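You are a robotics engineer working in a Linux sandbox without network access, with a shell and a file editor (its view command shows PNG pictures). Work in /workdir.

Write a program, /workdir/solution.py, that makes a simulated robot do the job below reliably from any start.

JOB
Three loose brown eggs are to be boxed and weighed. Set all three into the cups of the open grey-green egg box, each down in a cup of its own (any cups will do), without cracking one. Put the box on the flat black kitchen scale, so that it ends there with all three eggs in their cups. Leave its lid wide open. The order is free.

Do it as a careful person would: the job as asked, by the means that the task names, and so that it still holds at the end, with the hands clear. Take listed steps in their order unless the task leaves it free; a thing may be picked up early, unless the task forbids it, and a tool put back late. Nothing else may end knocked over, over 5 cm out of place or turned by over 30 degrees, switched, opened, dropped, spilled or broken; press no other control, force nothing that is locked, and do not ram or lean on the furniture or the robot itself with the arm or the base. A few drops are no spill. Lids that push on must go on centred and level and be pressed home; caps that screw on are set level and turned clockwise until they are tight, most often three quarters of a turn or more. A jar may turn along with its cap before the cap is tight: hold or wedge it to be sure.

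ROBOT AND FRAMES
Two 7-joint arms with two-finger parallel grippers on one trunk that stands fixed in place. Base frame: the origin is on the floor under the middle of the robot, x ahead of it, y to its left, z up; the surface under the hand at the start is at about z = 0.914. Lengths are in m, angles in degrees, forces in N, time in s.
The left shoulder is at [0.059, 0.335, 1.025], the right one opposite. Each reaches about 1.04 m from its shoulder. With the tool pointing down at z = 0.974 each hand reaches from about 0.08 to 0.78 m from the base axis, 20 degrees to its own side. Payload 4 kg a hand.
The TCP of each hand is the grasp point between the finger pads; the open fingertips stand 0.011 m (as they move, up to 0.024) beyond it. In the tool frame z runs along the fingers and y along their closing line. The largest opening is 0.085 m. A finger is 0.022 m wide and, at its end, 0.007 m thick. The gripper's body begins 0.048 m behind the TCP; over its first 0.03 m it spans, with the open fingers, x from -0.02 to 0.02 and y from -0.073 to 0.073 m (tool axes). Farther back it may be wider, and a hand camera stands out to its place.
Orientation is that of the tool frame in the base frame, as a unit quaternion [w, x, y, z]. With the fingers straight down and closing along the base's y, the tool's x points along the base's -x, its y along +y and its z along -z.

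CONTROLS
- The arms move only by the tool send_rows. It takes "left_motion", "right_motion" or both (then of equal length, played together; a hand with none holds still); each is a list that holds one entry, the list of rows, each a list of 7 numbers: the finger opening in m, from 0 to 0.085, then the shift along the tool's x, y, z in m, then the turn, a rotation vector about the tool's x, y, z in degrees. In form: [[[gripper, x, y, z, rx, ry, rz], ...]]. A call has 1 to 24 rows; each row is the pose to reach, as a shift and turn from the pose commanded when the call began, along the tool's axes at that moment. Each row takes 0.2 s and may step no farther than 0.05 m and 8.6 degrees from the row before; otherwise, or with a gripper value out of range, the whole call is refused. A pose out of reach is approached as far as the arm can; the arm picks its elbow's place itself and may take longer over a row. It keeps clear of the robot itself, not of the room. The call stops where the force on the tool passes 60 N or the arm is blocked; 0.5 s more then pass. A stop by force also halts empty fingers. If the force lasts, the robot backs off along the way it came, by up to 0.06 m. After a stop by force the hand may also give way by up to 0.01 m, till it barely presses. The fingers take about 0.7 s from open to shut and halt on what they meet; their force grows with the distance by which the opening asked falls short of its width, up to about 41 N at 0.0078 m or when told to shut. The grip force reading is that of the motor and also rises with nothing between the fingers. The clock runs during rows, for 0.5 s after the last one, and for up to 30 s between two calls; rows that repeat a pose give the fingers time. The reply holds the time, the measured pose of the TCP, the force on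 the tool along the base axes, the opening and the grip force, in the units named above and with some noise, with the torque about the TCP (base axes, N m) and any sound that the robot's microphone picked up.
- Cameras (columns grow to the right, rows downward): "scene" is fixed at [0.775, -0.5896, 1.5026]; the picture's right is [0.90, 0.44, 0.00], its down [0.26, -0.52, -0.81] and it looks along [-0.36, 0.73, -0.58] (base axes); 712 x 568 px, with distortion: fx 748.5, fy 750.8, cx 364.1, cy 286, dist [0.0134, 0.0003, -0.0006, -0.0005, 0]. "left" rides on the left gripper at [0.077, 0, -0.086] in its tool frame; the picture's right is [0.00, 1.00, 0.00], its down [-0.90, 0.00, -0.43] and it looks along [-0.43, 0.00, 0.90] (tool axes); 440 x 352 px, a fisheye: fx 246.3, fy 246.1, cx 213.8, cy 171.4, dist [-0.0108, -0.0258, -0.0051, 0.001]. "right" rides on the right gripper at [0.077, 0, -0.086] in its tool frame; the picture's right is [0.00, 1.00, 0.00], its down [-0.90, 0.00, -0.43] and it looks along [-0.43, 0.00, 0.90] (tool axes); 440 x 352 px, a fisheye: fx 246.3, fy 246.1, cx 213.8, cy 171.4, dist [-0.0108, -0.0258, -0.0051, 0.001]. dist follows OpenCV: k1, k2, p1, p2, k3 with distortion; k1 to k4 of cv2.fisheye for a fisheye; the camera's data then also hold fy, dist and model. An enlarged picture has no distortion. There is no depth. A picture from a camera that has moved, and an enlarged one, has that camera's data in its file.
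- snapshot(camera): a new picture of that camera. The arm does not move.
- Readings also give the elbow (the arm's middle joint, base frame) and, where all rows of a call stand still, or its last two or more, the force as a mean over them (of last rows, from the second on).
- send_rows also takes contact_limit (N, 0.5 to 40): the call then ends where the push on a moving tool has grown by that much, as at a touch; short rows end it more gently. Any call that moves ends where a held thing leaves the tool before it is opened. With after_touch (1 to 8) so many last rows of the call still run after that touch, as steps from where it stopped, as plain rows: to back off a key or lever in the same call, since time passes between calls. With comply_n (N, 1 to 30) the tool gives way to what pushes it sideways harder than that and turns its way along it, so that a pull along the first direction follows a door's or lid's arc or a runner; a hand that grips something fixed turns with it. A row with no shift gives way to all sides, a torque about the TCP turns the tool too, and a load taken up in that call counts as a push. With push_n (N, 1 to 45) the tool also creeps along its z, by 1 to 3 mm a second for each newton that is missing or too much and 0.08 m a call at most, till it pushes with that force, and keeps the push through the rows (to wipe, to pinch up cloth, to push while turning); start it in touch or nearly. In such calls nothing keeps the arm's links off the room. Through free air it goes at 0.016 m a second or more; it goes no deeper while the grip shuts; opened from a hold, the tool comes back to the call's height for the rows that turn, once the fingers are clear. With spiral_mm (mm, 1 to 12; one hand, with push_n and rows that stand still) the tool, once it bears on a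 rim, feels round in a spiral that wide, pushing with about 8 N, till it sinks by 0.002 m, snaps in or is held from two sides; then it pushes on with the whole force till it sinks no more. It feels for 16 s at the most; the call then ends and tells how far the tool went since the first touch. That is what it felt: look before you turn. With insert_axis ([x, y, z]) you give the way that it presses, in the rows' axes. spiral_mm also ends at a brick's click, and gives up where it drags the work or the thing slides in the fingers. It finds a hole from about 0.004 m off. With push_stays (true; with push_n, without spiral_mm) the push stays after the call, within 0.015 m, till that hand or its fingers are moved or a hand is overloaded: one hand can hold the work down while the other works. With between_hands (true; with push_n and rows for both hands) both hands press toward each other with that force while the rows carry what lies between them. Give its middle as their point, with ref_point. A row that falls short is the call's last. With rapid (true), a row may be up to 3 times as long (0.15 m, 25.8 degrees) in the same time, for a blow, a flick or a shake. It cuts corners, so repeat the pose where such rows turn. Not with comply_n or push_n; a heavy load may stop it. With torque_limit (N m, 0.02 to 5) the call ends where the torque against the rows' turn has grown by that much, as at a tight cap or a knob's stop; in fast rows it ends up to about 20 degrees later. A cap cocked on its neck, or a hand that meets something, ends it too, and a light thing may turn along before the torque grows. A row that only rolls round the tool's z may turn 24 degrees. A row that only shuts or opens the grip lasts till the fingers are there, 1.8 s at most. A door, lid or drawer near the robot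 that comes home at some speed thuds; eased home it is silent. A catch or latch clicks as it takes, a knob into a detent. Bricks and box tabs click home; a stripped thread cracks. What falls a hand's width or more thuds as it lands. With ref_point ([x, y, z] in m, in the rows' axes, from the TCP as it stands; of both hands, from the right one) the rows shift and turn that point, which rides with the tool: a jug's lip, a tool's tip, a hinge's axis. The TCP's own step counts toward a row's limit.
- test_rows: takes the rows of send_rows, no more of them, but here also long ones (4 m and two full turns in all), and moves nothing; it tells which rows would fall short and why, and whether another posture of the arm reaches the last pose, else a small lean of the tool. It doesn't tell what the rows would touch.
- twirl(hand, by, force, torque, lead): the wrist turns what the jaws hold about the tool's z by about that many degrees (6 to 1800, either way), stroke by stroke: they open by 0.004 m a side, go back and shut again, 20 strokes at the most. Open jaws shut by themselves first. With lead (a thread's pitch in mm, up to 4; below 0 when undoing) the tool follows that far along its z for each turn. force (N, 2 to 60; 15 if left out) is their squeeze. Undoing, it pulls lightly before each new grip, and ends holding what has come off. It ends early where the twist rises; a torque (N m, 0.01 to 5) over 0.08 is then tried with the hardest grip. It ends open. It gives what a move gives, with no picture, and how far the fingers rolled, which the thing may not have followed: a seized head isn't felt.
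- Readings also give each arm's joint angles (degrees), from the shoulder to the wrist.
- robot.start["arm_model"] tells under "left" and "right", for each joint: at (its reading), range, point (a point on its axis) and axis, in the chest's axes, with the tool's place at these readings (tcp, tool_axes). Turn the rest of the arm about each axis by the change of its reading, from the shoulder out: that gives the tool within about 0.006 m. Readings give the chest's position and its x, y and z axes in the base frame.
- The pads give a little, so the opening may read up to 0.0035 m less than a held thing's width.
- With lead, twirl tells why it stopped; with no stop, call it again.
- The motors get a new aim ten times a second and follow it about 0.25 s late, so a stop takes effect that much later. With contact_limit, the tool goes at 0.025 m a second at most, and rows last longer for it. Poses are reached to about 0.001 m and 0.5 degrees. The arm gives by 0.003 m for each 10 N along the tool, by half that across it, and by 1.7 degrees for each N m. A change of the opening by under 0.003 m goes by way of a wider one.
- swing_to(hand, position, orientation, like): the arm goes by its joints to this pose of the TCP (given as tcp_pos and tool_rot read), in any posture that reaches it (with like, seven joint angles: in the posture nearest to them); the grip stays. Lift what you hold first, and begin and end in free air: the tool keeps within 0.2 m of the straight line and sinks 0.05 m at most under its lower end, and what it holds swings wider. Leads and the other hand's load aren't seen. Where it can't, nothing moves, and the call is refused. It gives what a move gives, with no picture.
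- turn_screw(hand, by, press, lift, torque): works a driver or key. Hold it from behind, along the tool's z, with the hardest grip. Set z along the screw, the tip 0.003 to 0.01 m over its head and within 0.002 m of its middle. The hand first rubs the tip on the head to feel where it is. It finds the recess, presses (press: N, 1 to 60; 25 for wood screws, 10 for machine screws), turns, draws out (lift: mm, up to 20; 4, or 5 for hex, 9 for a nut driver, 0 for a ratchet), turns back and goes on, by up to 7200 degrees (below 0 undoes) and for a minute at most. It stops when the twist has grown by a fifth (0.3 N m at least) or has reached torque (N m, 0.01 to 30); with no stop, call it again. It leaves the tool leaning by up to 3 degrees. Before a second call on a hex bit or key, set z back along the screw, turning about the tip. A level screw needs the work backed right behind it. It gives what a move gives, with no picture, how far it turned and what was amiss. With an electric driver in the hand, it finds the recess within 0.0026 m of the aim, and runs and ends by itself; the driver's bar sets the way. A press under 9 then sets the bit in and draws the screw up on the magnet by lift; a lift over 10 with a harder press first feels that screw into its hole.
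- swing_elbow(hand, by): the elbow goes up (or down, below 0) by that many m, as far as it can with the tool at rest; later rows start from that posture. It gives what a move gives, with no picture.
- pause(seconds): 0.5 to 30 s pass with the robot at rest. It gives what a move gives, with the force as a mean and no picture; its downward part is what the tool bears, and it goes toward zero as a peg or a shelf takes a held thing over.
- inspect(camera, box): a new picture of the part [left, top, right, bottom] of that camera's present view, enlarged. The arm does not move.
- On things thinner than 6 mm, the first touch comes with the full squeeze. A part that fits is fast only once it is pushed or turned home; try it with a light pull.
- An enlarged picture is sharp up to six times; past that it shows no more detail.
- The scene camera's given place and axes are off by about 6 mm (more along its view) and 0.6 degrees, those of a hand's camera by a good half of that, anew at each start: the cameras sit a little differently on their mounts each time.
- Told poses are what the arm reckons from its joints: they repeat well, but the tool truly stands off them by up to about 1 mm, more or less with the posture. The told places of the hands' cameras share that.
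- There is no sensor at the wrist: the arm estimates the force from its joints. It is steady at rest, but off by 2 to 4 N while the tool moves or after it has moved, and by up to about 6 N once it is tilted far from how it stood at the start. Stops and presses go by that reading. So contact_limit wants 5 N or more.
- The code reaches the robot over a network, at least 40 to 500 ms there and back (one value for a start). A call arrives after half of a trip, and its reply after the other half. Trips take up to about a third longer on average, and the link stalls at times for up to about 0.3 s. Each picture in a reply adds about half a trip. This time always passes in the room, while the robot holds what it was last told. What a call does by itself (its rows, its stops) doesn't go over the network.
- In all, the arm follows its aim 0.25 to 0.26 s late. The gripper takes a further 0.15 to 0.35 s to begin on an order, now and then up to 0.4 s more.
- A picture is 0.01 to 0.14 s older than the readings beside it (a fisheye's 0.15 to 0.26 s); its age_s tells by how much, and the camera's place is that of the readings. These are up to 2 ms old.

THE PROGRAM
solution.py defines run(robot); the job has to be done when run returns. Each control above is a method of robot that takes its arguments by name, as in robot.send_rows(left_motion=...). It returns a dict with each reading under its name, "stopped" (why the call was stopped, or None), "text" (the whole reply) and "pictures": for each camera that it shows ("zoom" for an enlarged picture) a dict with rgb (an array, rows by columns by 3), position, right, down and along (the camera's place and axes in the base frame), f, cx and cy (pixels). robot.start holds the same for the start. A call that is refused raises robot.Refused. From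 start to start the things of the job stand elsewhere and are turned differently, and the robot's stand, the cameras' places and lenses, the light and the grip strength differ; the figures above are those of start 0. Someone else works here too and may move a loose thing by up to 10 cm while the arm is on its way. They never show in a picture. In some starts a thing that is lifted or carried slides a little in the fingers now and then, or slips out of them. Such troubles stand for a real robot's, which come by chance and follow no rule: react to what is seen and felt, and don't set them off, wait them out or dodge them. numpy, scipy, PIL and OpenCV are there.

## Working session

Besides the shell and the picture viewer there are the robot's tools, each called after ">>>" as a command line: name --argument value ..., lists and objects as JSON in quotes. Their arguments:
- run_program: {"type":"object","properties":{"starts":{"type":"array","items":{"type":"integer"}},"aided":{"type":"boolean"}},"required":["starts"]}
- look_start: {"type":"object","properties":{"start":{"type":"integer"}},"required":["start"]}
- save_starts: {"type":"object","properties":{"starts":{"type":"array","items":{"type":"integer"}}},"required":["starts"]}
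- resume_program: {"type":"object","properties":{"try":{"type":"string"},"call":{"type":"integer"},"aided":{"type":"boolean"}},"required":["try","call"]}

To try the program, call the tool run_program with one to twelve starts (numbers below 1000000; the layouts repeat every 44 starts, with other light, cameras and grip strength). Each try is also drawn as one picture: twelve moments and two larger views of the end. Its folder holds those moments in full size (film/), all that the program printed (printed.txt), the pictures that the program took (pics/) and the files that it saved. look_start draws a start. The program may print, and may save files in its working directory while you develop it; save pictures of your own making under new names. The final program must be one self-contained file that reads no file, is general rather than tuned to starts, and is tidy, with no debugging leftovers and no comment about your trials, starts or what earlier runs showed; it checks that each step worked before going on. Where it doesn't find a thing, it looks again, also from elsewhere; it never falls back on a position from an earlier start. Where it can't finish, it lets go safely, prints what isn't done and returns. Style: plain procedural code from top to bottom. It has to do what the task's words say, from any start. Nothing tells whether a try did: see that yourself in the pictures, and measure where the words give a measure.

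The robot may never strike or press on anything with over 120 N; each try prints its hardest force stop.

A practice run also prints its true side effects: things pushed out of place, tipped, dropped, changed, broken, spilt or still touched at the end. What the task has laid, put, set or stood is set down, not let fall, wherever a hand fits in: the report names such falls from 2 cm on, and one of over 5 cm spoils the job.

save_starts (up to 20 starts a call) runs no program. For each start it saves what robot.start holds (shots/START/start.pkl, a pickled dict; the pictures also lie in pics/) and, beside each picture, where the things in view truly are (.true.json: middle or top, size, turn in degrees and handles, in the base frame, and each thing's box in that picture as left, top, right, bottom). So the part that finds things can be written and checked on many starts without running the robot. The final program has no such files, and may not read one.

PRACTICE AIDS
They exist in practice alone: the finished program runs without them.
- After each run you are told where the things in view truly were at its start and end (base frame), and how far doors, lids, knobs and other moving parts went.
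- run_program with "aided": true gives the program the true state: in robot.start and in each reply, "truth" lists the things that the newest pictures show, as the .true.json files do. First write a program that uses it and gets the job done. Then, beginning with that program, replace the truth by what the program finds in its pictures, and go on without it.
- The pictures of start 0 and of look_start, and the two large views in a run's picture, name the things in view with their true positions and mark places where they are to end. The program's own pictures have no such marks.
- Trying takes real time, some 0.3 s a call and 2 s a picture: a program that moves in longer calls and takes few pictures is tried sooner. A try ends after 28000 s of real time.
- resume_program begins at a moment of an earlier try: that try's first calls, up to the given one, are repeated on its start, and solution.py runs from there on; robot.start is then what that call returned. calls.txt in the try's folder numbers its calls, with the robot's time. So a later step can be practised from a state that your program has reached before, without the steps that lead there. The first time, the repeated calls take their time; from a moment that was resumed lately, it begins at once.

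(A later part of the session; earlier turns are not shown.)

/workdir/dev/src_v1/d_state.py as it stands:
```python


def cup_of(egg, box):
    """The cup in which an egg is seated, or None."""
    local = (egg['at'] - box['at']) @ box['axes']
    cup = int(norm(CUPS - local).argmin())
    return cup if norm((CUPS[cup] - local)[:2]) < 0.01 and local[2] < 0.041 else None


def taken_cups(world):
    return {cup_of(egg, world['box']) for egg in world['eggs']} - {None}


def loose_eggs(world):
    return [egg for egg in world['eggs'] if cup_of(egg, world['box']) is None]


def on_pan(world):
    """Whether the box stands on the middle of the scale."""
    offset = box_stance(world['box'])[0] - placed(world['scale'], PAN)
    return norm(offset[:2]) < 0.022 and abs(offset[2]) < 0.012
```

>>> resume_program --try "018_start82" --call 46 --aided true

```text
start 82: the program ran to its end; ended at 291 s after 148 calls; force stops 0; side effects: none; picture: runs/039_start82/film.png
truly, at the start (base frame, m): egg middle [0.478, -0.067, 0.933], turned 148.0 degrees; egg box middle [0.661, -0.09, 0.943], turned -110.0 degrees; egg middle [0.375, -0.148, 0.941], turned -95.0 degrees; egg middle [0.604, -0.3, 0.933], turned 164.0 degrees; kitchen scale pan top [0.723, 0.23, 0.932], turned -90.0 degrees; tea towel middle [0.449, 0.31, 0.917], its own corners [[0.354, 0.172, 0.915], [0.36, 0.171, 0.917], [0.36, 0.181, 0.918], [0.357, 0.182, 0.919]], 26% lying open; kitchen scale tare button middle [0.619, 0.175, 0.933], slid to -0.0 (shut 0.0, open 0.002); kitchen scale middle [0.705, 0.23, 0.923], turned -90.0 degrees
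truly, at the end (base frame, m): egg middle [0.688, 0.276, 0.963], turned -102.0 degrees; egg box middle [0.715, 0.225, 0.949], turned -89.0 degrees; egg middle [0.69, 0.173, 0.963], turned -58.0 degrees; egg middle [0.737, 0.276, 0.963], turned 180.0 degrees; kitchen scale pan top [0.723, 0.23, 0.932], turned -90.0 degrees; tea towel middle [0.449, 0.31, 0.917], its own corners [[0.354, 0.172, 0.915], [0.36, 0.171, 0.917], [0.36, 0.181, 0.918], [0.357, 0.182, 0.919]], 26% lying open; kitchen scale tare button middle [0.619, 0.175, 0.933], slid to -0.0 (shut 0.0, open 0.002)
truly, parts that move: kitchen scale tare button slides from 0 (shut) to 2 (open) mm: -0 at the start, -0 to -0 on the way, -0 at the end; egg box lid turns from 0 (shut) to 150 (open) degrees: 150 at the start, 150 to 150 on the way, 150 at the end; dial turns from 0 (shut) to 355 (open) degrees: 0 at the start, 0 to 0 on the way, 0 at the end
The box is on the scale with all three eggs in their cups.
```

```bash
cd /workdir/dev; wc -l src/*; cat build.py; cat src/a_head.py src/b_geometry.py src/c_camera.py
```

```text
   48 src/a_head.py
   97 src/b_geometry.py
  186 src/c_camera.py
  312 src/d_find.py
   26 src/d_state.py
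  147 src/e_arm.py
  289 src/f_plan.py
   90 src/g_move.py
  284 src/h_act.py
 1479 total
import glob,sys
def source(extra=()):
    return ''.join(open(f).read() for f in sorted(glob.glob('/workdir/dev/src/?_*.py'))+list(extra))
if __name__=='__main__':
    open('/workdir/solution.py','w').write(source(['/workdir/dev/'+a for a in sys.argv[1:]]))
"""Put the open egg box on the kitchen scale and set three eggs into its cups.

The program goes round one loop: look at the counter from both hands, choose the
next thing to move, move it, and look again. The empty box goes first, so that no
egg rides in it. What the arm beside the scale cannot reach is first set down nearer.

A pose of a tool is six numbers: the TCP, the way the fingers lean along the base's
x and y (degrees from straight down) and the spin about their own axis.
"""
import cv2
import numpy as np
from scipy.ndimage import distance_transform_edt, map_coordinates, maximum_filter
from scipy.spatial.transform import Rotation

HANDS = ('left', 'right')
X, Y, Z = np.eye(3)
DOWN = np.diag([-1.0, 1.0, -1.0])
COUNTER = 0.914
WIDE = 0.085
LOOKOUTS = ({'left': (0.38, 0.12, 1.30, 35, -16, 155), 'right': (0.38, -0.33, 1.30, 38, 3, 185)},
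            {'left': (0.53, 0.20, 1.24, 26, -16, 150), 'right': (0.53, -0.27, 1.24, 29, 8, 195)},
            {'left': (0.34, 0.25, 1.20, 15, -22, 125), 'right': (0.36, -0.22, 1.20, 22, -12, 150)})
ASIDE = {'left': (0.36, 0.42, 1.30, 35, 0, 160), 'right': (0.36, -0.55, 1.30, 35, 0, 185)}
MAP_CORNER, MAP_CELL, MAP_SHAPE = np.array([0.2, -0.75]), 0.005, (170, 280)

# An egg is measured from the middle of its widest ring; its axis runs to the pointed end.
EGG_COUNT = 3
EGG_RADIUS, EGG_BLUNT, EGG_POINTED = 0.0207, 0.022, 0.033
EGG_OFFSET = (EGG_POINTED - EGG_BLUNT) / 2  # from there to the middle of its length

# The box's frame: origin under the middle of the tray, x along the rows, y toward the lid.
RIM, CUP_RADIUS, CUP_FLOOR = 0.0335, 0.023, 0.0035
CUPS = np.array([(x, y, RIM) for y in (-0.025, 0.025) for x in (-0.05, 0.0, 0.05)])
TRAY = np.array([0.078, 0.053, 0.017])
HINGE = np.array([0.0, 0.054, 0.035])
HEEL = np.array([0.0, 0.04, 0.0])  # the empty box tips back over this edge, onto its lid
LID_RISE, BOX_TIP = 30, 16

# The scale's frame: origin under its middle, x away from the display.
SCALE = np.array([0.11, 0.085, 0.009])
PAN = np.array([0.018, 0.0, 0.018])

# Edges of one open finger and of the palm as the hand's camera sees them, in the tool's frame.
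FINGER_EDGES = 0.001 * np.array([
    [(-4.5, -42.1, 9.0), (7.3, -42.2, 9.4)], [(-9.3, -42.3, -21.1), (-9.8, -42.6, 2.8)],
    [(8.4, -45.2, 11.5), (8.8, -49.6, 11.4)], [(16.5, -21.3, -58.9), (16.5, -29.4, -49.5)],
    [(8.5, -7.7, -47.8), (9.1, -13.1, -47.9)], [(6.0, -1.2, -48.1), (7.9, -5.4, -48.0)],
    [(6.3, -56.7, 0.7), (6.1, -56.9, -13.7)], [(12.7, -73.1, -43.9), (12.8, -71.2, -58.0)]])


# ---------------------------------------------------------------- geometry

def norm(v):
    return np.linalg.norm(v, axis=-1)


def unit(v):
    return v / (norm(v)[..., None] + 1e-12)


def grid(*values):
    """Every combination of the values, one to a row."""
    return np.stack(np.meshgrid(*values, indexing='ij'), -1).reshape(-1, len(values)).astype(float)


def turn(vector):
    """Rotation matrices from rotation vectors in degrees."""
    vector = np.array(vector, float)
    return Rotation.from_rotvec(vector.reshape(-1, 3), degrees=True).as_matrix().reshape(vector.shape + (3,))


def about(axis, angle):
    return turn(np.multiply.outer(angle, axis))


def wrapped(angle):
    return (angle + 180) % 360 - 180


def heading(v):
    return np.degrees(np.arctan2(v[..., 1], v[..., 0]))


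def angle_between(a, b):
    return np.degrees(np.arccos(np.clip((a * b).sum(-1), -1, 1)))


def turn_between(a, b):
    """The angle from one set of axes to another."""
    return np.degrees(np.arccos(np.clip(((a * b).sum((-1, -2)) - 1) / 2, -1, 1)))


def tool_axes(pose):
    return turn(pose[..., 4:5] * X - pose[..., 3:4] * Y) @ about(Z, pose[..., 5]) @ DOWN


def pose_of(position, axes, spin_near=0.0):
    lean = angle_between(axes[..., 2], -Z)[..., None] * unit(axes[..., :2, 2])
    upright = turn(lean[..., :1] * Y - lean[..., 1:] * X) @ axes @ DOWN
    spin = spin_near + wrapped(heading(upright[..., 0]) - spin_near)
    return np.concatenate([position, lean, spin[..., None]], -1)


def near(pose, other):
    return (norm((pose - other)[..., :3]) < 0.03) & (turn_between(tool_axes(pose), tool_axes(other)) < 25)


def shifted(pose, shift):
    shift = np.asarray(shift, float)
    return pose + np.concatenate([shift, 0 * shift], -1)


def placed(thing, points):
    """Points of a thing's own frame, in the base frame."""
    return thing['at'] + points @ thing['axes'].T


def egg_skin(axis, normal):
    """The point of an egg's shell, from its middle, that faces each given way."""
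    along = (normal * axis).sum(-1, keepdims=True)
    length = np.where(along > 0, EGG_POINTED, EGG_BLUNT)
    point = length ** 2 * along * axis + EGG_RADIUS ** 2 * (normal - along * axis)
    return point / np.sqrt((point * normal).sum(-1, keepdims=True))


def egg_extent(axis, normal):
    return (egg_skin(axis, normal) * normal).sum(-1)


def standing_box(foot, yaw, tip):
    """The box that would have its origin at foot if it were not tipped back."""
    level = about(Z, yaw)
    axes = level @ about(X, -np.asarray(tip))
    return dict(at=foot + level @ HEEL - axes @ HEEL, axes=axes)


def box_stance(box):
    """The foot, yaw and tip of a box, as standing_box takes them."""
    yaw = heading(box['axes'][:, 0])
    return placed(box, HEEL) - about(Z, yaw) @ HEEL, yaw, -np.degrees(np.arcsin(box['axes'][2, 1]))


def lid_points(points):
    """Points of the lid's frame (origin in the hinge), in the box's frame."""
    return HINGE + points @ about(X, LID_RISE).T


# ---------------------------------------------------------------- pictures

def project(view, points):
    offset = points - view['position']
    across, ahead = offset @ np.column_stack([view['right'], view['down']]), offset @ view['along']
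    if 'model' in view:
        angle = np.arctan2(norm(across), ahead)
        flat = unit(across) * (angle * np.polyval([*view['dist'][::-1], 1], angle ** 2))[..., None]
    else:
        flat = across / ahead[..., None]
    return flat * (view['f'], view.get('fy', view['f'])) + (view['cx'], view['cy'])


def sight_line(view, pixel):
    """The direction in which a hand camera sees a pixel."""
    flat = (pixel - (view['cx'], view['cy'])) / (view['f'], view['fy'])
    angle = norm(flat)
    for _ in range(10):
        angle = norm(flat) / np.polyval([*view['dist'][::-1], 1], angle ** 2)
    across = np.sin(angle)[..., None] * unit(flat) @ np.array([view['right'], view['down']])
    return across + np.cos(angle)[..., None] * view['along']


def at_height(view, pixel, height):
    line = sight_line(view, pixel)
    return view['position'] + line * (height - view['position'][2]) / line[..., 2:]


def sample(image, pixels):
    """The picture's values at the pixels; not a number where it shows nothing."""
    pixels = np.nan_to_num(pixels, nan=-1)
    return map_coordinates(image, [pixels[..., 1], pixels[..., 0]], order=1, cval=np.nan)


def shown(view, feature, points):
    return sample(view[feature], project(view, points))


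def ramp(value, low, high):
    return np.clip((value - low) / (high - low), 0, 1)


def blind_part(view, pose, gap):
    """The pixels that show the hand itself or lie outside the lens."""
    rows, columns = np.indices(view['rgb'].shape[:2])
    mask = np.uint8(np.hypot(columns - view['cx'], rows - view['cy']) > 0.93 * view['f']) * ('model' in view)
    finger = np.split(finger_points(gap), 2)[0]
    links = np.vstack([finger[-9:], grid((-0.012, 0.017), (0.02, 0.075), (-0.06, -0.08)), (0.012, gap / 2 + 0.032, -0.03)])
    for part in (finger[:-9], links, grid((-0.04, 0.01), (0, 0.03), (-0.048, -0.09))):
        for side in (1, -1):
            pixels = project(view, pose[:3] + (part * (1, side, 1)) @ tool_axes(pose).T)
            cv2.fillConvexPoly(mask, cv2.convexHull(np.int32(np.clip(pixels, -5000, 5000))), 1)
    return cv2.dilate(mask, np.ones((3, 3), np.uint8)) > 0


def counter_tint(rgb):
    """The colour of the bright part of a picture of the counter, with its green as 1."""
    colours = np.float32(rgb).reshape(-1, 3)
    colours = colours[colours.max(1) <= max(250, np.percentile(colours.max(1), 10))]
    colours = colours[colours[:, 1] >= np.median(colours[:, 1])]
    return np.median(colours / colours[:, 1:2], axis=0)


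def relative_colours(rgb, tint, blind):
    """The picture with the counter as white; channels that are burnt out are guessed from the others."""
    r, g, b = np.moveaxis(rgb / tint + 2, -1, 0)
    g = np.where(rgb[..., 1] > 250, np.maximum(g, b), g)
    r = np.where(rgb[..., 0] > 250, np.maximum(r, g * (g / b) ** 0.8), r)
    return np.float32(np.dstack([r, g, b]) / np.percentile(g[~blind], 80))


def with_features(view, tint, blind):
    """The view with images of its brightness and of its likeness to egg, box, scale and bare counter."""
    colours = relative_colours(view['rgb'], tint, blind)
    fine, soft = (np.where(blind[..., None], np.nan, cv2.GaussianBlur(colours, (0, 0), width))
                  for width in ((0.7, 1.0) if 'model' in view else (1.2, 2.0)))
    r, g, b = np.moveaxis(np.log(soft), -1, 0)
    red, yellow = r - g, g - b
    egg = ramp(red, 0.03, 0.08) * ramp(red + yellow, 0.13, 0.26) * ramp(red, 0.42, 0.34) * ramp(g, -1.7, -1.3)
    green = ramp(yellow - red, 0.025, 0.07) * ramp(red, 0.04, 0) * ramp(red, -0.25, -0.17) * ramp(g, -2.1, -1.8)
    green *= ramp(g, 0.05, -0.05)
    return dict(view, egg=egg, green=green, light=np.log(fine[..., 1] + 0.08),
                cool=(fine[..., 1] + fine[..., 2]) / 2 - fine[..., 0],
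                dark=ramp(g, -0.7, -1.2) * ramp(red, 0.3, 0.2) * ramp(yellow, -0.7, -0.5),
                bare=ramp(np.hypot(red, yellow), 0.18, 0.12) * ramp(g, -0.8, -0.6) * (1 - green))


def moved(thing, change):
    """The thing shifted by the first three numbers and turned about its origin by the last three."""
    rotation = turn(change[3:])
    return dict(thing, at=thing['at'] + change[:3], **{key: rotation @ thing[key] for key in ('axis', 'axes') if key in thing})


def common_shift(rise, outward):
    """How far each point goes outward, in windows, if the whole outline is slid to where it meets most edges."""
    shifts = grid(*[np.linspace(-1, 1, 17)] * 2)
    across = outward @ shifts[norm(shifts) < 0.95].T
    met = np.take_along_axis(rise, np.rint((across + 1) / 2 * (rise.shape[1] - 1)).astype(int), 1)
    return across[:, np.sqrt(np.maximum(met, 0)).sum(0).argmax()]


def nearby_edges(view, feature, points, ahead, reach, ridge):
    """Search across an outline for where the feature rises toward the outside, or has a ridge that wide."""
    pixels = project(view, points)
    outward = unit(project(view, ahead) - pixels)[:, ::-1] * (-1, 1)
    per_metre = view['f'] / norm(points - view['position'])[:, None]
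    window = np.maximum(reach * per_metre, 2.0)
    step = np.maximum(ridge * per_metre, 1.5) if ridge else np.maximum(window / 10, 1)
    parts = np.linspace(-1, 1, 33)
    inner, middle, outer = (sample(view[feature], pixels[:, None] + outward[:, None] * offsets[..., None])
                            for offsets in (window * parts - step, window * parts, window * parts + step))
    rise = middle - inner - np.maximum(outer - middle, 0) if ridge else outer - inner
    visible = np.isfinite(rise)[:, len(parts) // 2]
    rise = np.nan_to_num(rise) * np.exp(-0.3 * parts ** 2)
    rise *= np.exp(-3 * (parts - common_shift(rise, np.nan_to_num(outward))[:, None]) ** 2)
    best, strength = parts[rise.argmax(1)], rise.max(1)
    found = visible & (np.abs(best) < 1) & (strength > max(0.25 * np.percentile(strength, 80), 0.015))
    return dict(target=pixels + window * best[:, None] * outward, outward=outward, visible=visible, found=found,
                tolerance=np.maximum(window / 4, 0.0004 * per_metre)[:, 0])


def fit(thing, outline, feature, views, spread, reaches, ridge=0.0):
    """Move a thing until its outline lies on the edges in the views, each of which may be a little off.

    spread is how far it may well shift (m) and turn (degrees). The result's match is the share of its
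    visible outline that has an edge, seen is the share that is visible, and its views are put right.
    """
    def aligned(x):
        for view, slide in zip(views, x[6:].reshape(-1, 3)):
            distance = norm(thing['at'] - view['position'])
            slide = view['doubt'] * slide * (distance, distance, 0.6)
            yield dict(view, position=view['position'] + slide @ np.array([view['right'], view['down'], view['along']]))

    def misses(x):
        there = moved(thing, x[:6] * spread)
        pixels = np.vstack([project(view, outline(there, view)[0]) for view in aligned(x)])
        return ((pixels - edges['target']) * edges['outward']).sum(1) / edges['tolerance']

    x = np.zeros(6 + 3 * len(views))
    for reach in reaches:
        edges = joined([nearby_edges(view, feature, *outline(moved(thing, x[:6] * spread), view), reach, ridge)
                        for view in aligned(x)])
        miss = misses(x)
        slopes = np.nan_to_num(np.column_stack([misses(x + nudge) - miss for nudge in 1e-3 * np.eye(len(x))]) / 1e-3)
        miss, step = np.nan_to_num(miss), 0 * x
        for _ in range(6):
            weight = 0.3 * edges['found'] / (1 + (miss + slopes @ step) ** 2)
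            step = -np.linalg.solve(slopes.T * weight @ slopes + np.eye(len(x)), slopes.T * weight @ miss + x)
        x = x + step
    agreement = edges['found'] * np.exp(-0.5 * (miss + slopes @ step) ** 2)
    return dict(moved(thing, x[:6] * spread), seen=edges['visible'].mean(), views=list(aligned(x)),
                match=agreement.sum() / max(edges['visible'].sum(), 12) - 0.004 * x @ x)


def without(view, *features):
    """The view with its brightness blanked out wherever one of the features shows."""
    hidden = maximum_filter(sum(view[feature] > 0.6 for feature in features), 5)
    return dict(view, light=np.where(hidden, np.nan, view['light']))


def finger_outline(hand, view):
    edges = np.concatenate([FINGER_EDGES, FINGER_EDGES[:, ::-1] * (1, -1, 1)]) - hand['eye']
    return [placed(hand, np.linspace(edges[:, 0], edges[:, 1], 7).reshape(-1, 3) + ahead)
            for ahead in (0, np.tile(0.01 * (edges[:, 1] - edges[:, 0]), (7, 1)))]


def mount_error(picture, pose):
    """How the open fingers seem shifted and turned about the camera, in the tool's frame."""
    axes = tool_axes(pose)
    light = cv2.GaussianBlur(np.float32(picture['rgb'][..., 1]), (0, 0), 0.7) / np.percentile(picture['rgb'][..., 1], 85)
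    view = dict(picture, light=np.sqrt(light + 0.05), doubt=0)
    told = dict(at=picture['position'], axes=axes, eye=(picture['position'] - pose[:3]) @ axes)
    fits = [fit(dict(told, at=told['at'] + shift * axes[:, 0]), finger_outline, 'light', [view],
                np.repeat([0.005, 0.25], 3), (0.007, 0.004, 0.002, 0.001, 0.001)) for shift in (0, -0.005, 0.005)]
    best = max(fits, key=lambda hand: hand['match'])
    return dict(shift=(best['at'] - told['at']) @ axes, turn=axes.T @ best['axes'], match=best['match'])


def corrected(picture, pose, mount):
    """The picture with its camera's place put right."""
    axes = tool_axes(pose)
    undo = axes @ mount['turn'].T @ axes.T
    return dict(picture, position=picture['position'] - undo @ axes @ mount['shift'], doubt=0.005,
                **{key: undo @ picture[key] for key in ('right', 'down', 'along')})
```

```bash
cd /workdir/dev; cat src/d_find.py src/d_state.py
```

```text
# ---------------------------------------------------------------- finding things

def take_picture(job, hand):
    """A view from a hand that is at rest."""
    picture, pose = job['robot'].snapshot(camera=hand)['pictures'][hand], hand_pose(job, hand)
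    if job['now'][hand + '_finger_gap'] > WIDE - 0.002:
        job['mount'][hand] = max(job['mount'][hand], mount_error(picture, pose), key=lambda mount: mount['match'])
    view = dict(corrected(picture, pose, job['mount'][hand]), hand=hand)
    if hand not in job['tint']:
        middle = np.array([0.6, 0.5 * view['position'][1] - 0.05, COUNTER])
        job['tint'][hand] = counter_tint((enlarged(job, view, middle, 0.17) or view)['rgb'])
    return with_features(view, job['tint'][hand], blind_part(view, pose, job['now'][hand + '_finger_gap']))


def enlarged(job, view, centre, radius):
    """A new picture of the part of a view round a point; None if the view does not hold it."""
    pixel, size = project(view, centre), np.array(view['rgb'].shape[1::-1])
    if not np.all((pixel > 4) & (pixel < size - 4)):
        return None
    half = radius * view['f'] / norm(centre - view['position'])
    box = np.clip([pixel - half, pixel + half], 0, size).astype(int).ravel().tolist()
    picture = job['robot'].inspect(camera=view['hand'], box=box)['pictures']['zoom']
    return corrected(picture, hand_pose(job, view['hand']), job['mount'][view['hand']])


def close_ups(job, views, centre, radius):
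    found = []
    for view in views:
        zoom = enlarged(job, view, centre, radius) if np.isfinite(shown(view, 'light', centre[None]))[0] else None
        if zoom:
            blind = blind_part(zoom, hand_pose(job, view['hand']), job['now'][view['hand'] + '_finger_gap'])
            found.append(with_features(zoom, job['tint'][view['hand']], blind))
    return found or views


def agreed(views, feature, points, unseen):
    """The mean of a feature over the views that show each point."""
    values = np.array([shown(view, feature, points) for view in views])
    count = np.isfinite(values).sum(0)
    return np.where(count > 0, np.nansum(values, 0) / np.maximum(count, 1), unseen)


def map_points(height):
    cells = grid(np.arange(MAP_SHAPE[0]), np.arange(MAP_SHAPE[1]))
    return np.column_stack([MAP_CORNER + MAP_CELL * cells, np.full(len(cells), height)]).reshape(*MAP_SHAPE, 3)


def patches(views, feature, size):
    """The middles of the few patches of about this size that show most of a feature, best first."""
    points = map_points(COUNTER + 0.02)
    chart = cv2.GaussianBlur(agreed(views, feature, points, 0), (0, 0), size / 3 / MAP_CELL)
    peaks = (chart == maximum_filter(chart, int(size / MAP_CELL))) & (chart > 0.2)
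    return points[peaks][np.argsort(-chart[peaks])][:4]


def search(score, seed, step):
    """The (x, y, yaw) near a seed with the best score, found from coarse to fine; and that score."""
    options = grid(*(seed[:2, None] + step * np.arange(-4, 5)), np.arange(0, 360, 15))
    for shrink in (0.5, 0.25):
        best = options[np.argsort(-score(options))[:10]]
        options = (best[:, None] + shrink * grid(*np.outer((step, step, 15), (-1, 0, 1)))).reshape(-1, 3)
    scores = score(options)
    return options[scores.argmax()], scores.max()


def spread_out(things, points):
    """Points of a thing's frame for each of many places of that thing."""
    return things['at'][:, None] + points @ things['axes'].swapaxes(1, 2)


def scale_rim(margin):
    """Points round the scale's straight sides, anticlockwise, and the outward direction at each."""
    outward = np.repeat([X, Y, -X, -Y], 9, axis=0)
    along = np.cross(Z, outward) * np.tile(np.linspace(-0.75, 0.75, 9), 4)[:, None]
    return (outward + along) * SCALE + margin * outward + 2 * SCALE[2] * Z, outward


def scale_outline(scale, view):
    points, outward = scale_rim(0)
    points, outward = placed(scale, points), outward @ scale['axes'].T
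    points[((view['position'] - points) * outward).sum(1) > 0, 2] -= 0.016  # a near side ends at the counter
    return points, points + 0.001 * np.cross(Z, outward)


def refit_scale(scale, views):
    views = [without(view, 'egg', 'green') for view in views]
    return fit(scale, scale_outline, 'light', views, np.array([0.01, 0.01, 0, 0, 0, 5]), (0.014, 0.008, 0.005, 0.003))


def find_scale(views, known):
    """The black slab of the scale's size, with its display at the near end of its x axis."""
    def scales(options):
        return dict(at=options * (1, 1, 0) + COUNTER * Z, axes=about(Z, options[:, 2]))

    def score(options):
        inside = np.vstack([scale_rim(-0.008)[0], scale_rim(-0.04)[0]])
        inside, outside = (spread_out(scales(options), points) for points in (inside, scale_rim(0.022)[0]))
        covered = np.maximum(agreed(views, 'dark', inside, 0.6), 0.8 * agreed(views, 'green', inside, 0))
        return covered.mean(1) - 0.6 * agreed(views, 'dark', outside, 0.2).mean(1)

    same = known and refit_scale(known, views)
    if same and same['match'] > 0.5:
        return known if norm(same['at'] - known['at']) < 0.012 else same
    found = [search(score, seed, 0.02) for seed in patches(views, 'dark', 0.15)]
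    option, merit = max(found, key=lambda result: result[1], default=(None, 0))
    scale = merit > 0.6 and refit_scale(subset(scales(option[None]), 0), views)
    if not scale or scale['match'] < 0.4:
        return None
    display = grid(np.linspace(-0.098, -0.075, 4), np.linspace(-0.025, 0.025, 6), (2 * SCALE[2],))
    ends = [dict(scale, axes=scale['axes'] @ about(Z, angle)) for angle in (0, 180)]
    return max(ends, key=lambda end: 0.15 * end['axes'][0, 0] - agreed(views, 'dark', placed(end, display), 1).mean())


def cup_outline(box, view):
    outward = np.tile(about(Z, np.arange(0, 360, 20)) @ X, (len(CUPS), 1))
    points = np.repeat(CUPS, 18, axis=0) + CUP_RADIUS * outward
    return placed(box, points), placed(box, points + 0.001 * np.cross(Z, outward))


def refit_box(box, views, spread):
    """Fit the rims of the cups, leaving out whatever eggs hide."""
    views = [without(view, 'egg') for view in views]
    reaches = (0.009, 0.006, 0.004, 0.003, 0.002, 0.0015)
    return fit(box, cup_outline, 'light', views, np.array(spread), reaches, ridge=0.0015)


def box_score(views, boxes):
    """How well each place of the box covers green, with a light lid and dark cups."""
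    cups = (CUPS[:, None] + grid((-0.011, 0.011), (-0.011, 0.011), (-0.002,))).reshape(-1, 3)
    lid = lid_points(grid((-0.064, -0.022, 0.022, 0.064), (0.014, 0.04, 0.066, 0.092), (0,)))
    bases = np.vstack([CUPS - 0.029 * Z, lid_points(grid((-0.058, 0.058), (0.02, 0.086), (-0.032,)))])
    points = spread_out(boxes, np.vstack([cups, lid, bases]))
    score = 0
    for view in views:
        pixels = project(view, points)
        green, egg, light = (sample(view[feature], pixels) for feature in ('green', 'egg', 'light'))
        egg[:, len(cups):] = 0
        light = np.ma.masked_invalid(light)
        contrast = (light[:, len(cups):-len(bases)].mean(1) - light[:, :len(cups)].mean(1)).filled(0)
        score += np.nan_to_num(np.maximum(green, 0.9 * egg), nan=0.6).mean(1) + 0.3 * np.clip(contrast, -1, 1)
    return score / len(views)


def looks_like_box(views, box):
    return box_score(views, dict(at=box['at'][None], axes=box['axes'][None]))[0] > 0.68


def rough_boxes(views, scale):
    """Places where the box may be, best first."""
    def boxes(options, height, tip):
        return standing_box(options * (1, 1, 0) + height * Z - 0.05 * about(Z, options[:, 2]) @ Y, options[:, 2], tip)

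    found = []
    for seed in patches(views, 'green', 0.15)[:3]:
        supports = [(COUNTER, BOX_TIP), (COUNTER, 0)]
        if scale and norm((seed - scale['at'])[:2]) < 0.17:
            supports += [(COUNTER + 2 * SCALE[2], tip) for tip in (0, BOX_TIP)]
        for support in supports:
            option, merit = search(lambda options: box_score(views, boxes(options, *support)), seed, 0.013)
            found.append((merit, subset(boxes(option[None], *support), 0)))
    return [box for merit, box in sorted(found, key=lambda result: -result[0]) if merit > 0.6][:4]


def find_box(job, views, known, scale):
    """The box as it stands on the counter or the scale or, if that fits far better, askew."""
    rough = rough_boxes(views, scale)
    if known and looks_like_box(views, known):
        rough.insert(0, known)
    if not rough:
        return None
    zooms = close_ups(job, views, placed(rough[0], RIM * Z), 0.115)
    standing, askew = (max((refit_box(guess, zooms, spread) for guess in rough), key=lambda box: box['match'])
                       for spread in ((0.01, 0.01, 0, 0, 0, 6), (0.01, 0.01, 0.006, 6, 6, 6)))
    box = askew if askew['match'] > 1.25 * standing['match'] else standing
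    return box if box['match'] > 0.4 else None


def egg_outline(egg, view):
    """The egg's silhouette, as far as it stands above its floor."""
    line = egg['at'] - view['position']
    ahead = unit(line)
    ring = about(ahead, np.arange(0, 360, 9)) @ unit(np.cross(ahead, view['down']))
    normal = unit(ring - ahead * egg_extent(egg['axis'], ring)[:, None] / norm(line))
    points = egg['at'] + egg_skin(egg['axis'], normal)
    points[points[:, 2] < egg.get('floor', 0)] = np.nan
    return points, points + 0.001 * np.cross(normal, ahead)


def refit_egg(guesses, views, spread=(0.012, 0.012, 0.002, 8, 8, 30), reaches=(0.012, 0.007, 0.004, 0.002, 0.0012)):
    """The guess that fits the egg's outline best; the first wins a close call."""
    eggs = [fit(guess, egg_outline, 'cool', views, np.array(spread), reaches) for guess in guesses]
    return eggs[np.argmax([egg['match'] + 0.02 * (index == 0) for index, egg in enumerate(eggs)])]


def resting_eggs(egg):
    """The ways in which an egg may rest on the same spot as this one: lying, or on its blunt end."""
    spot = egg['at'] - egg_extent(egg['axis'], -Z) * Z
    return [dict(at=spot + egg_extent(axis, -Z) * Z, axis=axis)
            for axis in (*about(Z, np.arange(0, 360, 60)) @ about(Y, 8) @ X, Z)]


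def egg_seeds(view, world):
    """Where egg-coloured patches of an egg's width would rest: on the counter, the scale or the box."""
    depth = cv2.GaussianBlur(distance_transform_edt(view['egg'] > 0.5), (0, 0), 1)
    seeds = []
    for row, column in np.argwhere((depth == maximum_filter(depth, 7)) & (depth > 2.5)):
        line = at_height(view, np.array([column, row]), COUNTER + EGG_RADIUS + np.arange(0.07, -0.001, -0.002)[:, None])
        size = depth[row, column] * norm(line[-1] - view['position']) / view['f'] / EGG_RADIUS
        if 0.4 < size < 1.4 and np.all((line[-1, :2] > (0.25, -0.72)) & (line[-1, :2] < (1.0, 0.6))):
            touching = from_things(line, dict(world, eggs=[])) < EGG_RADIUS
            seeds += [(abs(size - 0.95), line[-1])] + [(abs(size - 0.8), point) for point in line[touching][:1]]
    return seeds


def smoothness(egg, views):
    """How much of the egg's face is evenly egg-coloured; breaded food of the same colour is not."""
    face = egg['at'] + 0.011 * unit(grid(*[np.linspace(-1, 1, 6)] * 3))
    shares = []
    for view in views:
        blur = 0.003 * view['f'] / norm(egg['at'] - view['position'])
        light = np.nan_to_num(view['light'])
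        grain = np.abs(cv2.GaussianBlur(light, (0, 0), blur / 4) - cv2.GaussianBlur(light, (0, 0), blur))
        pixels = project(view, face)
        shares.append(np.mean((sample(grain, pixels) < 0.025) & (sample(view['egg'], pixels) > 0.3)))
    return max(shares)


def egg_at_cup(box, cup):
    """The egg at a cup of a box that was just fitted, or None: seated or, if that fits clearly better, lying across."""
    views, rim, up = [dict(view, doubt=0.001) for view in box['views']], placed(box, cup), box['axes'][:, 2]
    if agreed(views, 'egg', rim + 0.013 * up + grid((-0.006, 0.006), (-0.006, 0.006), (0,)), 0).mean() < 0.7:
        return None
    seated = [dict(at=rim + (CUP_FLOOR + low - RIM) * up, axis=end * up) for end, low in ((-1, EGG_POINTED), (1, EGG_BLUNT))]
    lying = [dict(at=rim + 0.0085 * up - EGG_OFFSET * axis, axis=axis)
             for axis in about(Z, np.arange(0, 360, 45)) @ about(Y, 20) @ X]
    seated, lying = (refit_egg([dict(guess, floor=rim[2] + 0.002) for guess in guesses], views,
                               (0.004, 0.004, depth, 12, 12, 16), (0.006, 0.004, 0.002))
                     for guesses, depth in ((seated, 0.004), (lying, 0.001)))
    egg = lying if lying['match'] > seated['match'] + 0.15 else seated
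    return dict(egg, floor=0) if egg['match'] > 0.5 else None


def eggs_in_cups(box):
    return [egg for egg in (egg_at_cup(box, cup) for cup in CUPS) if egg and cup_of(egg, box) is not None]


def look_into_box(job):
    """Look straight down on the full box: only from there does an egg that lies across its cup show as such."""
    world, hand = job['world'], job['server']
    middle = placed(world['box'], RIM * Z)
    go_to_lookout(job, hand, (*(middle + (-0.08, 0, 0.17)), 15, 0, 180))
    box = refit_box(world['box'], close_ups(job, [take_picture(job, hand)], middle, 0.1), (0.004, 0.004, 0, 0, 0, 2.5))
    if box['match'] > 0.48:
        world.update(box=box, eggs=[egg_at_cup(box, CUPS[cup_of(egg, world['box'])]) or egg for egg in world['eggs']])


def find_eggs(job, views, world, known):
    """Add to the world's eggs: first those that still lie where they were, then any others."""
    def is_new(at, others=()):
        return len(eggs) < EGG_COUNT and all(norm(at - egg['at']) > 0.032 for egg in [*eggs, *others])

    eggs, tried = world['eggs'], []
    for egg in known:
        same = refit_egg([egg], views, (0.002, 0.002, 0.002, 3, 3, 3), (0.005, 0.003, 0.002))
        if same['match'] > 0.65 and is_new(egg['at']) and agreed(views, 'egg', egg['at'][None], 0)[0] > 0.6:
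            eggs.append(egg)
    seeds = [at for _, at in sorted((seed for view in views for seed in egg_seeds(view, world)), key=lambda seed: seed[0])]
    rough = [refit_egg(resting_eggs(dict(at=at, axis=X))[::2], views, reaches=(0.012, 0.006, 0.003))
             for at in seeds[:40] if is_new(at)]
    for guess in sorted(rough, key=lambda egg: -egg['match']):
        if is_new(guess['at'], tried) and guess['match'] > 0.3 and len(tried) < 12:
            tried.append(guess)
            zooms = close_ups(job, views, guess['at'], 0.05)
            egg = refit_egg(resting_eggs(guess), zooms)
            if (egg['match'] > 0.5 and is_new(egg['at']) and from_things(egg['at'], world) > 0.006
                    and smoothness(egg, zooms) > 0.8):
                eggs.append(egg)


def free_counter(views, world):
    """A map of the distance from the counter's edge and from whatever else lies on it."""
    points = map_points(COUNTER)
    bare = np.nan_to_num([shown(view, 'bare', points) for view in views]).max(0) > 0.5
    for height in (0.01, 0.03):
        bare |= from_things(points + height * Z, world) < 0.022
    bare = cv2.morphologyEx(np.uint8(bare), cv2.MORPH_CLOSE, np.ones((3, 3), np.uint8))
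    return distance_transform_edt(bare) * MAP_CELL


def survey(job):
    """Look from both hands, and from other places too while anything is missing."""
    known, world, seen = job['world'], dict(scale=None, box=None, eggs=[]), []
    for lookouts in LOOKOUTS:
        go_to_lookouts(job, lookouts)
        views = [take_picture(job, hand) for hand in HANDS]
        seen += views
        world['scale'] = world['scale'] or find_scale(views, known['scale'])
        if not world['box']:
            world['box'] = find_box(job, views, known['box'], world['scale'] or known['scale'])
            if world['box']:
                world['eggs'] = eggs_in_cups(world['box']) + loose_eggs(world)
        find_eggs(job, views, world, known['eggs'])
        if world['scale'] and world['box'] and len(world['eggs']) >= EGG_COUNT:
            break
    job['world'] = dict(world, free=free_counter(seen, world))
    if world['scale']:
        job['server'] = min(HANDS, key=lambda hand: norm(job['arms'][hand]['point'][1] - world['scale']['at']))
    if not left_to_do(world):
        look_into_box(job)
    go_to_lookouts(job, LOOKOUTS[0])


def cup_of(egg, box):
    """The cup in which an egg is seated, or None."""
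    local = (egg['at'] + EGG_OFFSET * egg['axis'] - box['at']) @ box['axes']
    cup = int(norm(CUPS - local).argmin())
    return cup if norm((CUPS[cup] - local)[:2]) < 0.01 and local[2] < 0.039 else None


def taken_cups(world):
    return {cup_of(egg, world['box']) for egg in world['eggs']} - {None}


def loose_eggs(world):
    return [egg for egg in world['eggs'] if cup_of(egg, world['box']) is None]


def without_box(world):
    """What stays behind when the box is carried."""
    return dict(world, box=None, eggs=loose_eggs(world))


def on_pan(world):
    """Whether the box stands on the middle of the scale."""
    offset = box_stance(world['box'])[0] - placed(world['scale'], PAN)
    return norm(offset[:2]) < 0.022 and abs(offset[2]) < 0.012
```

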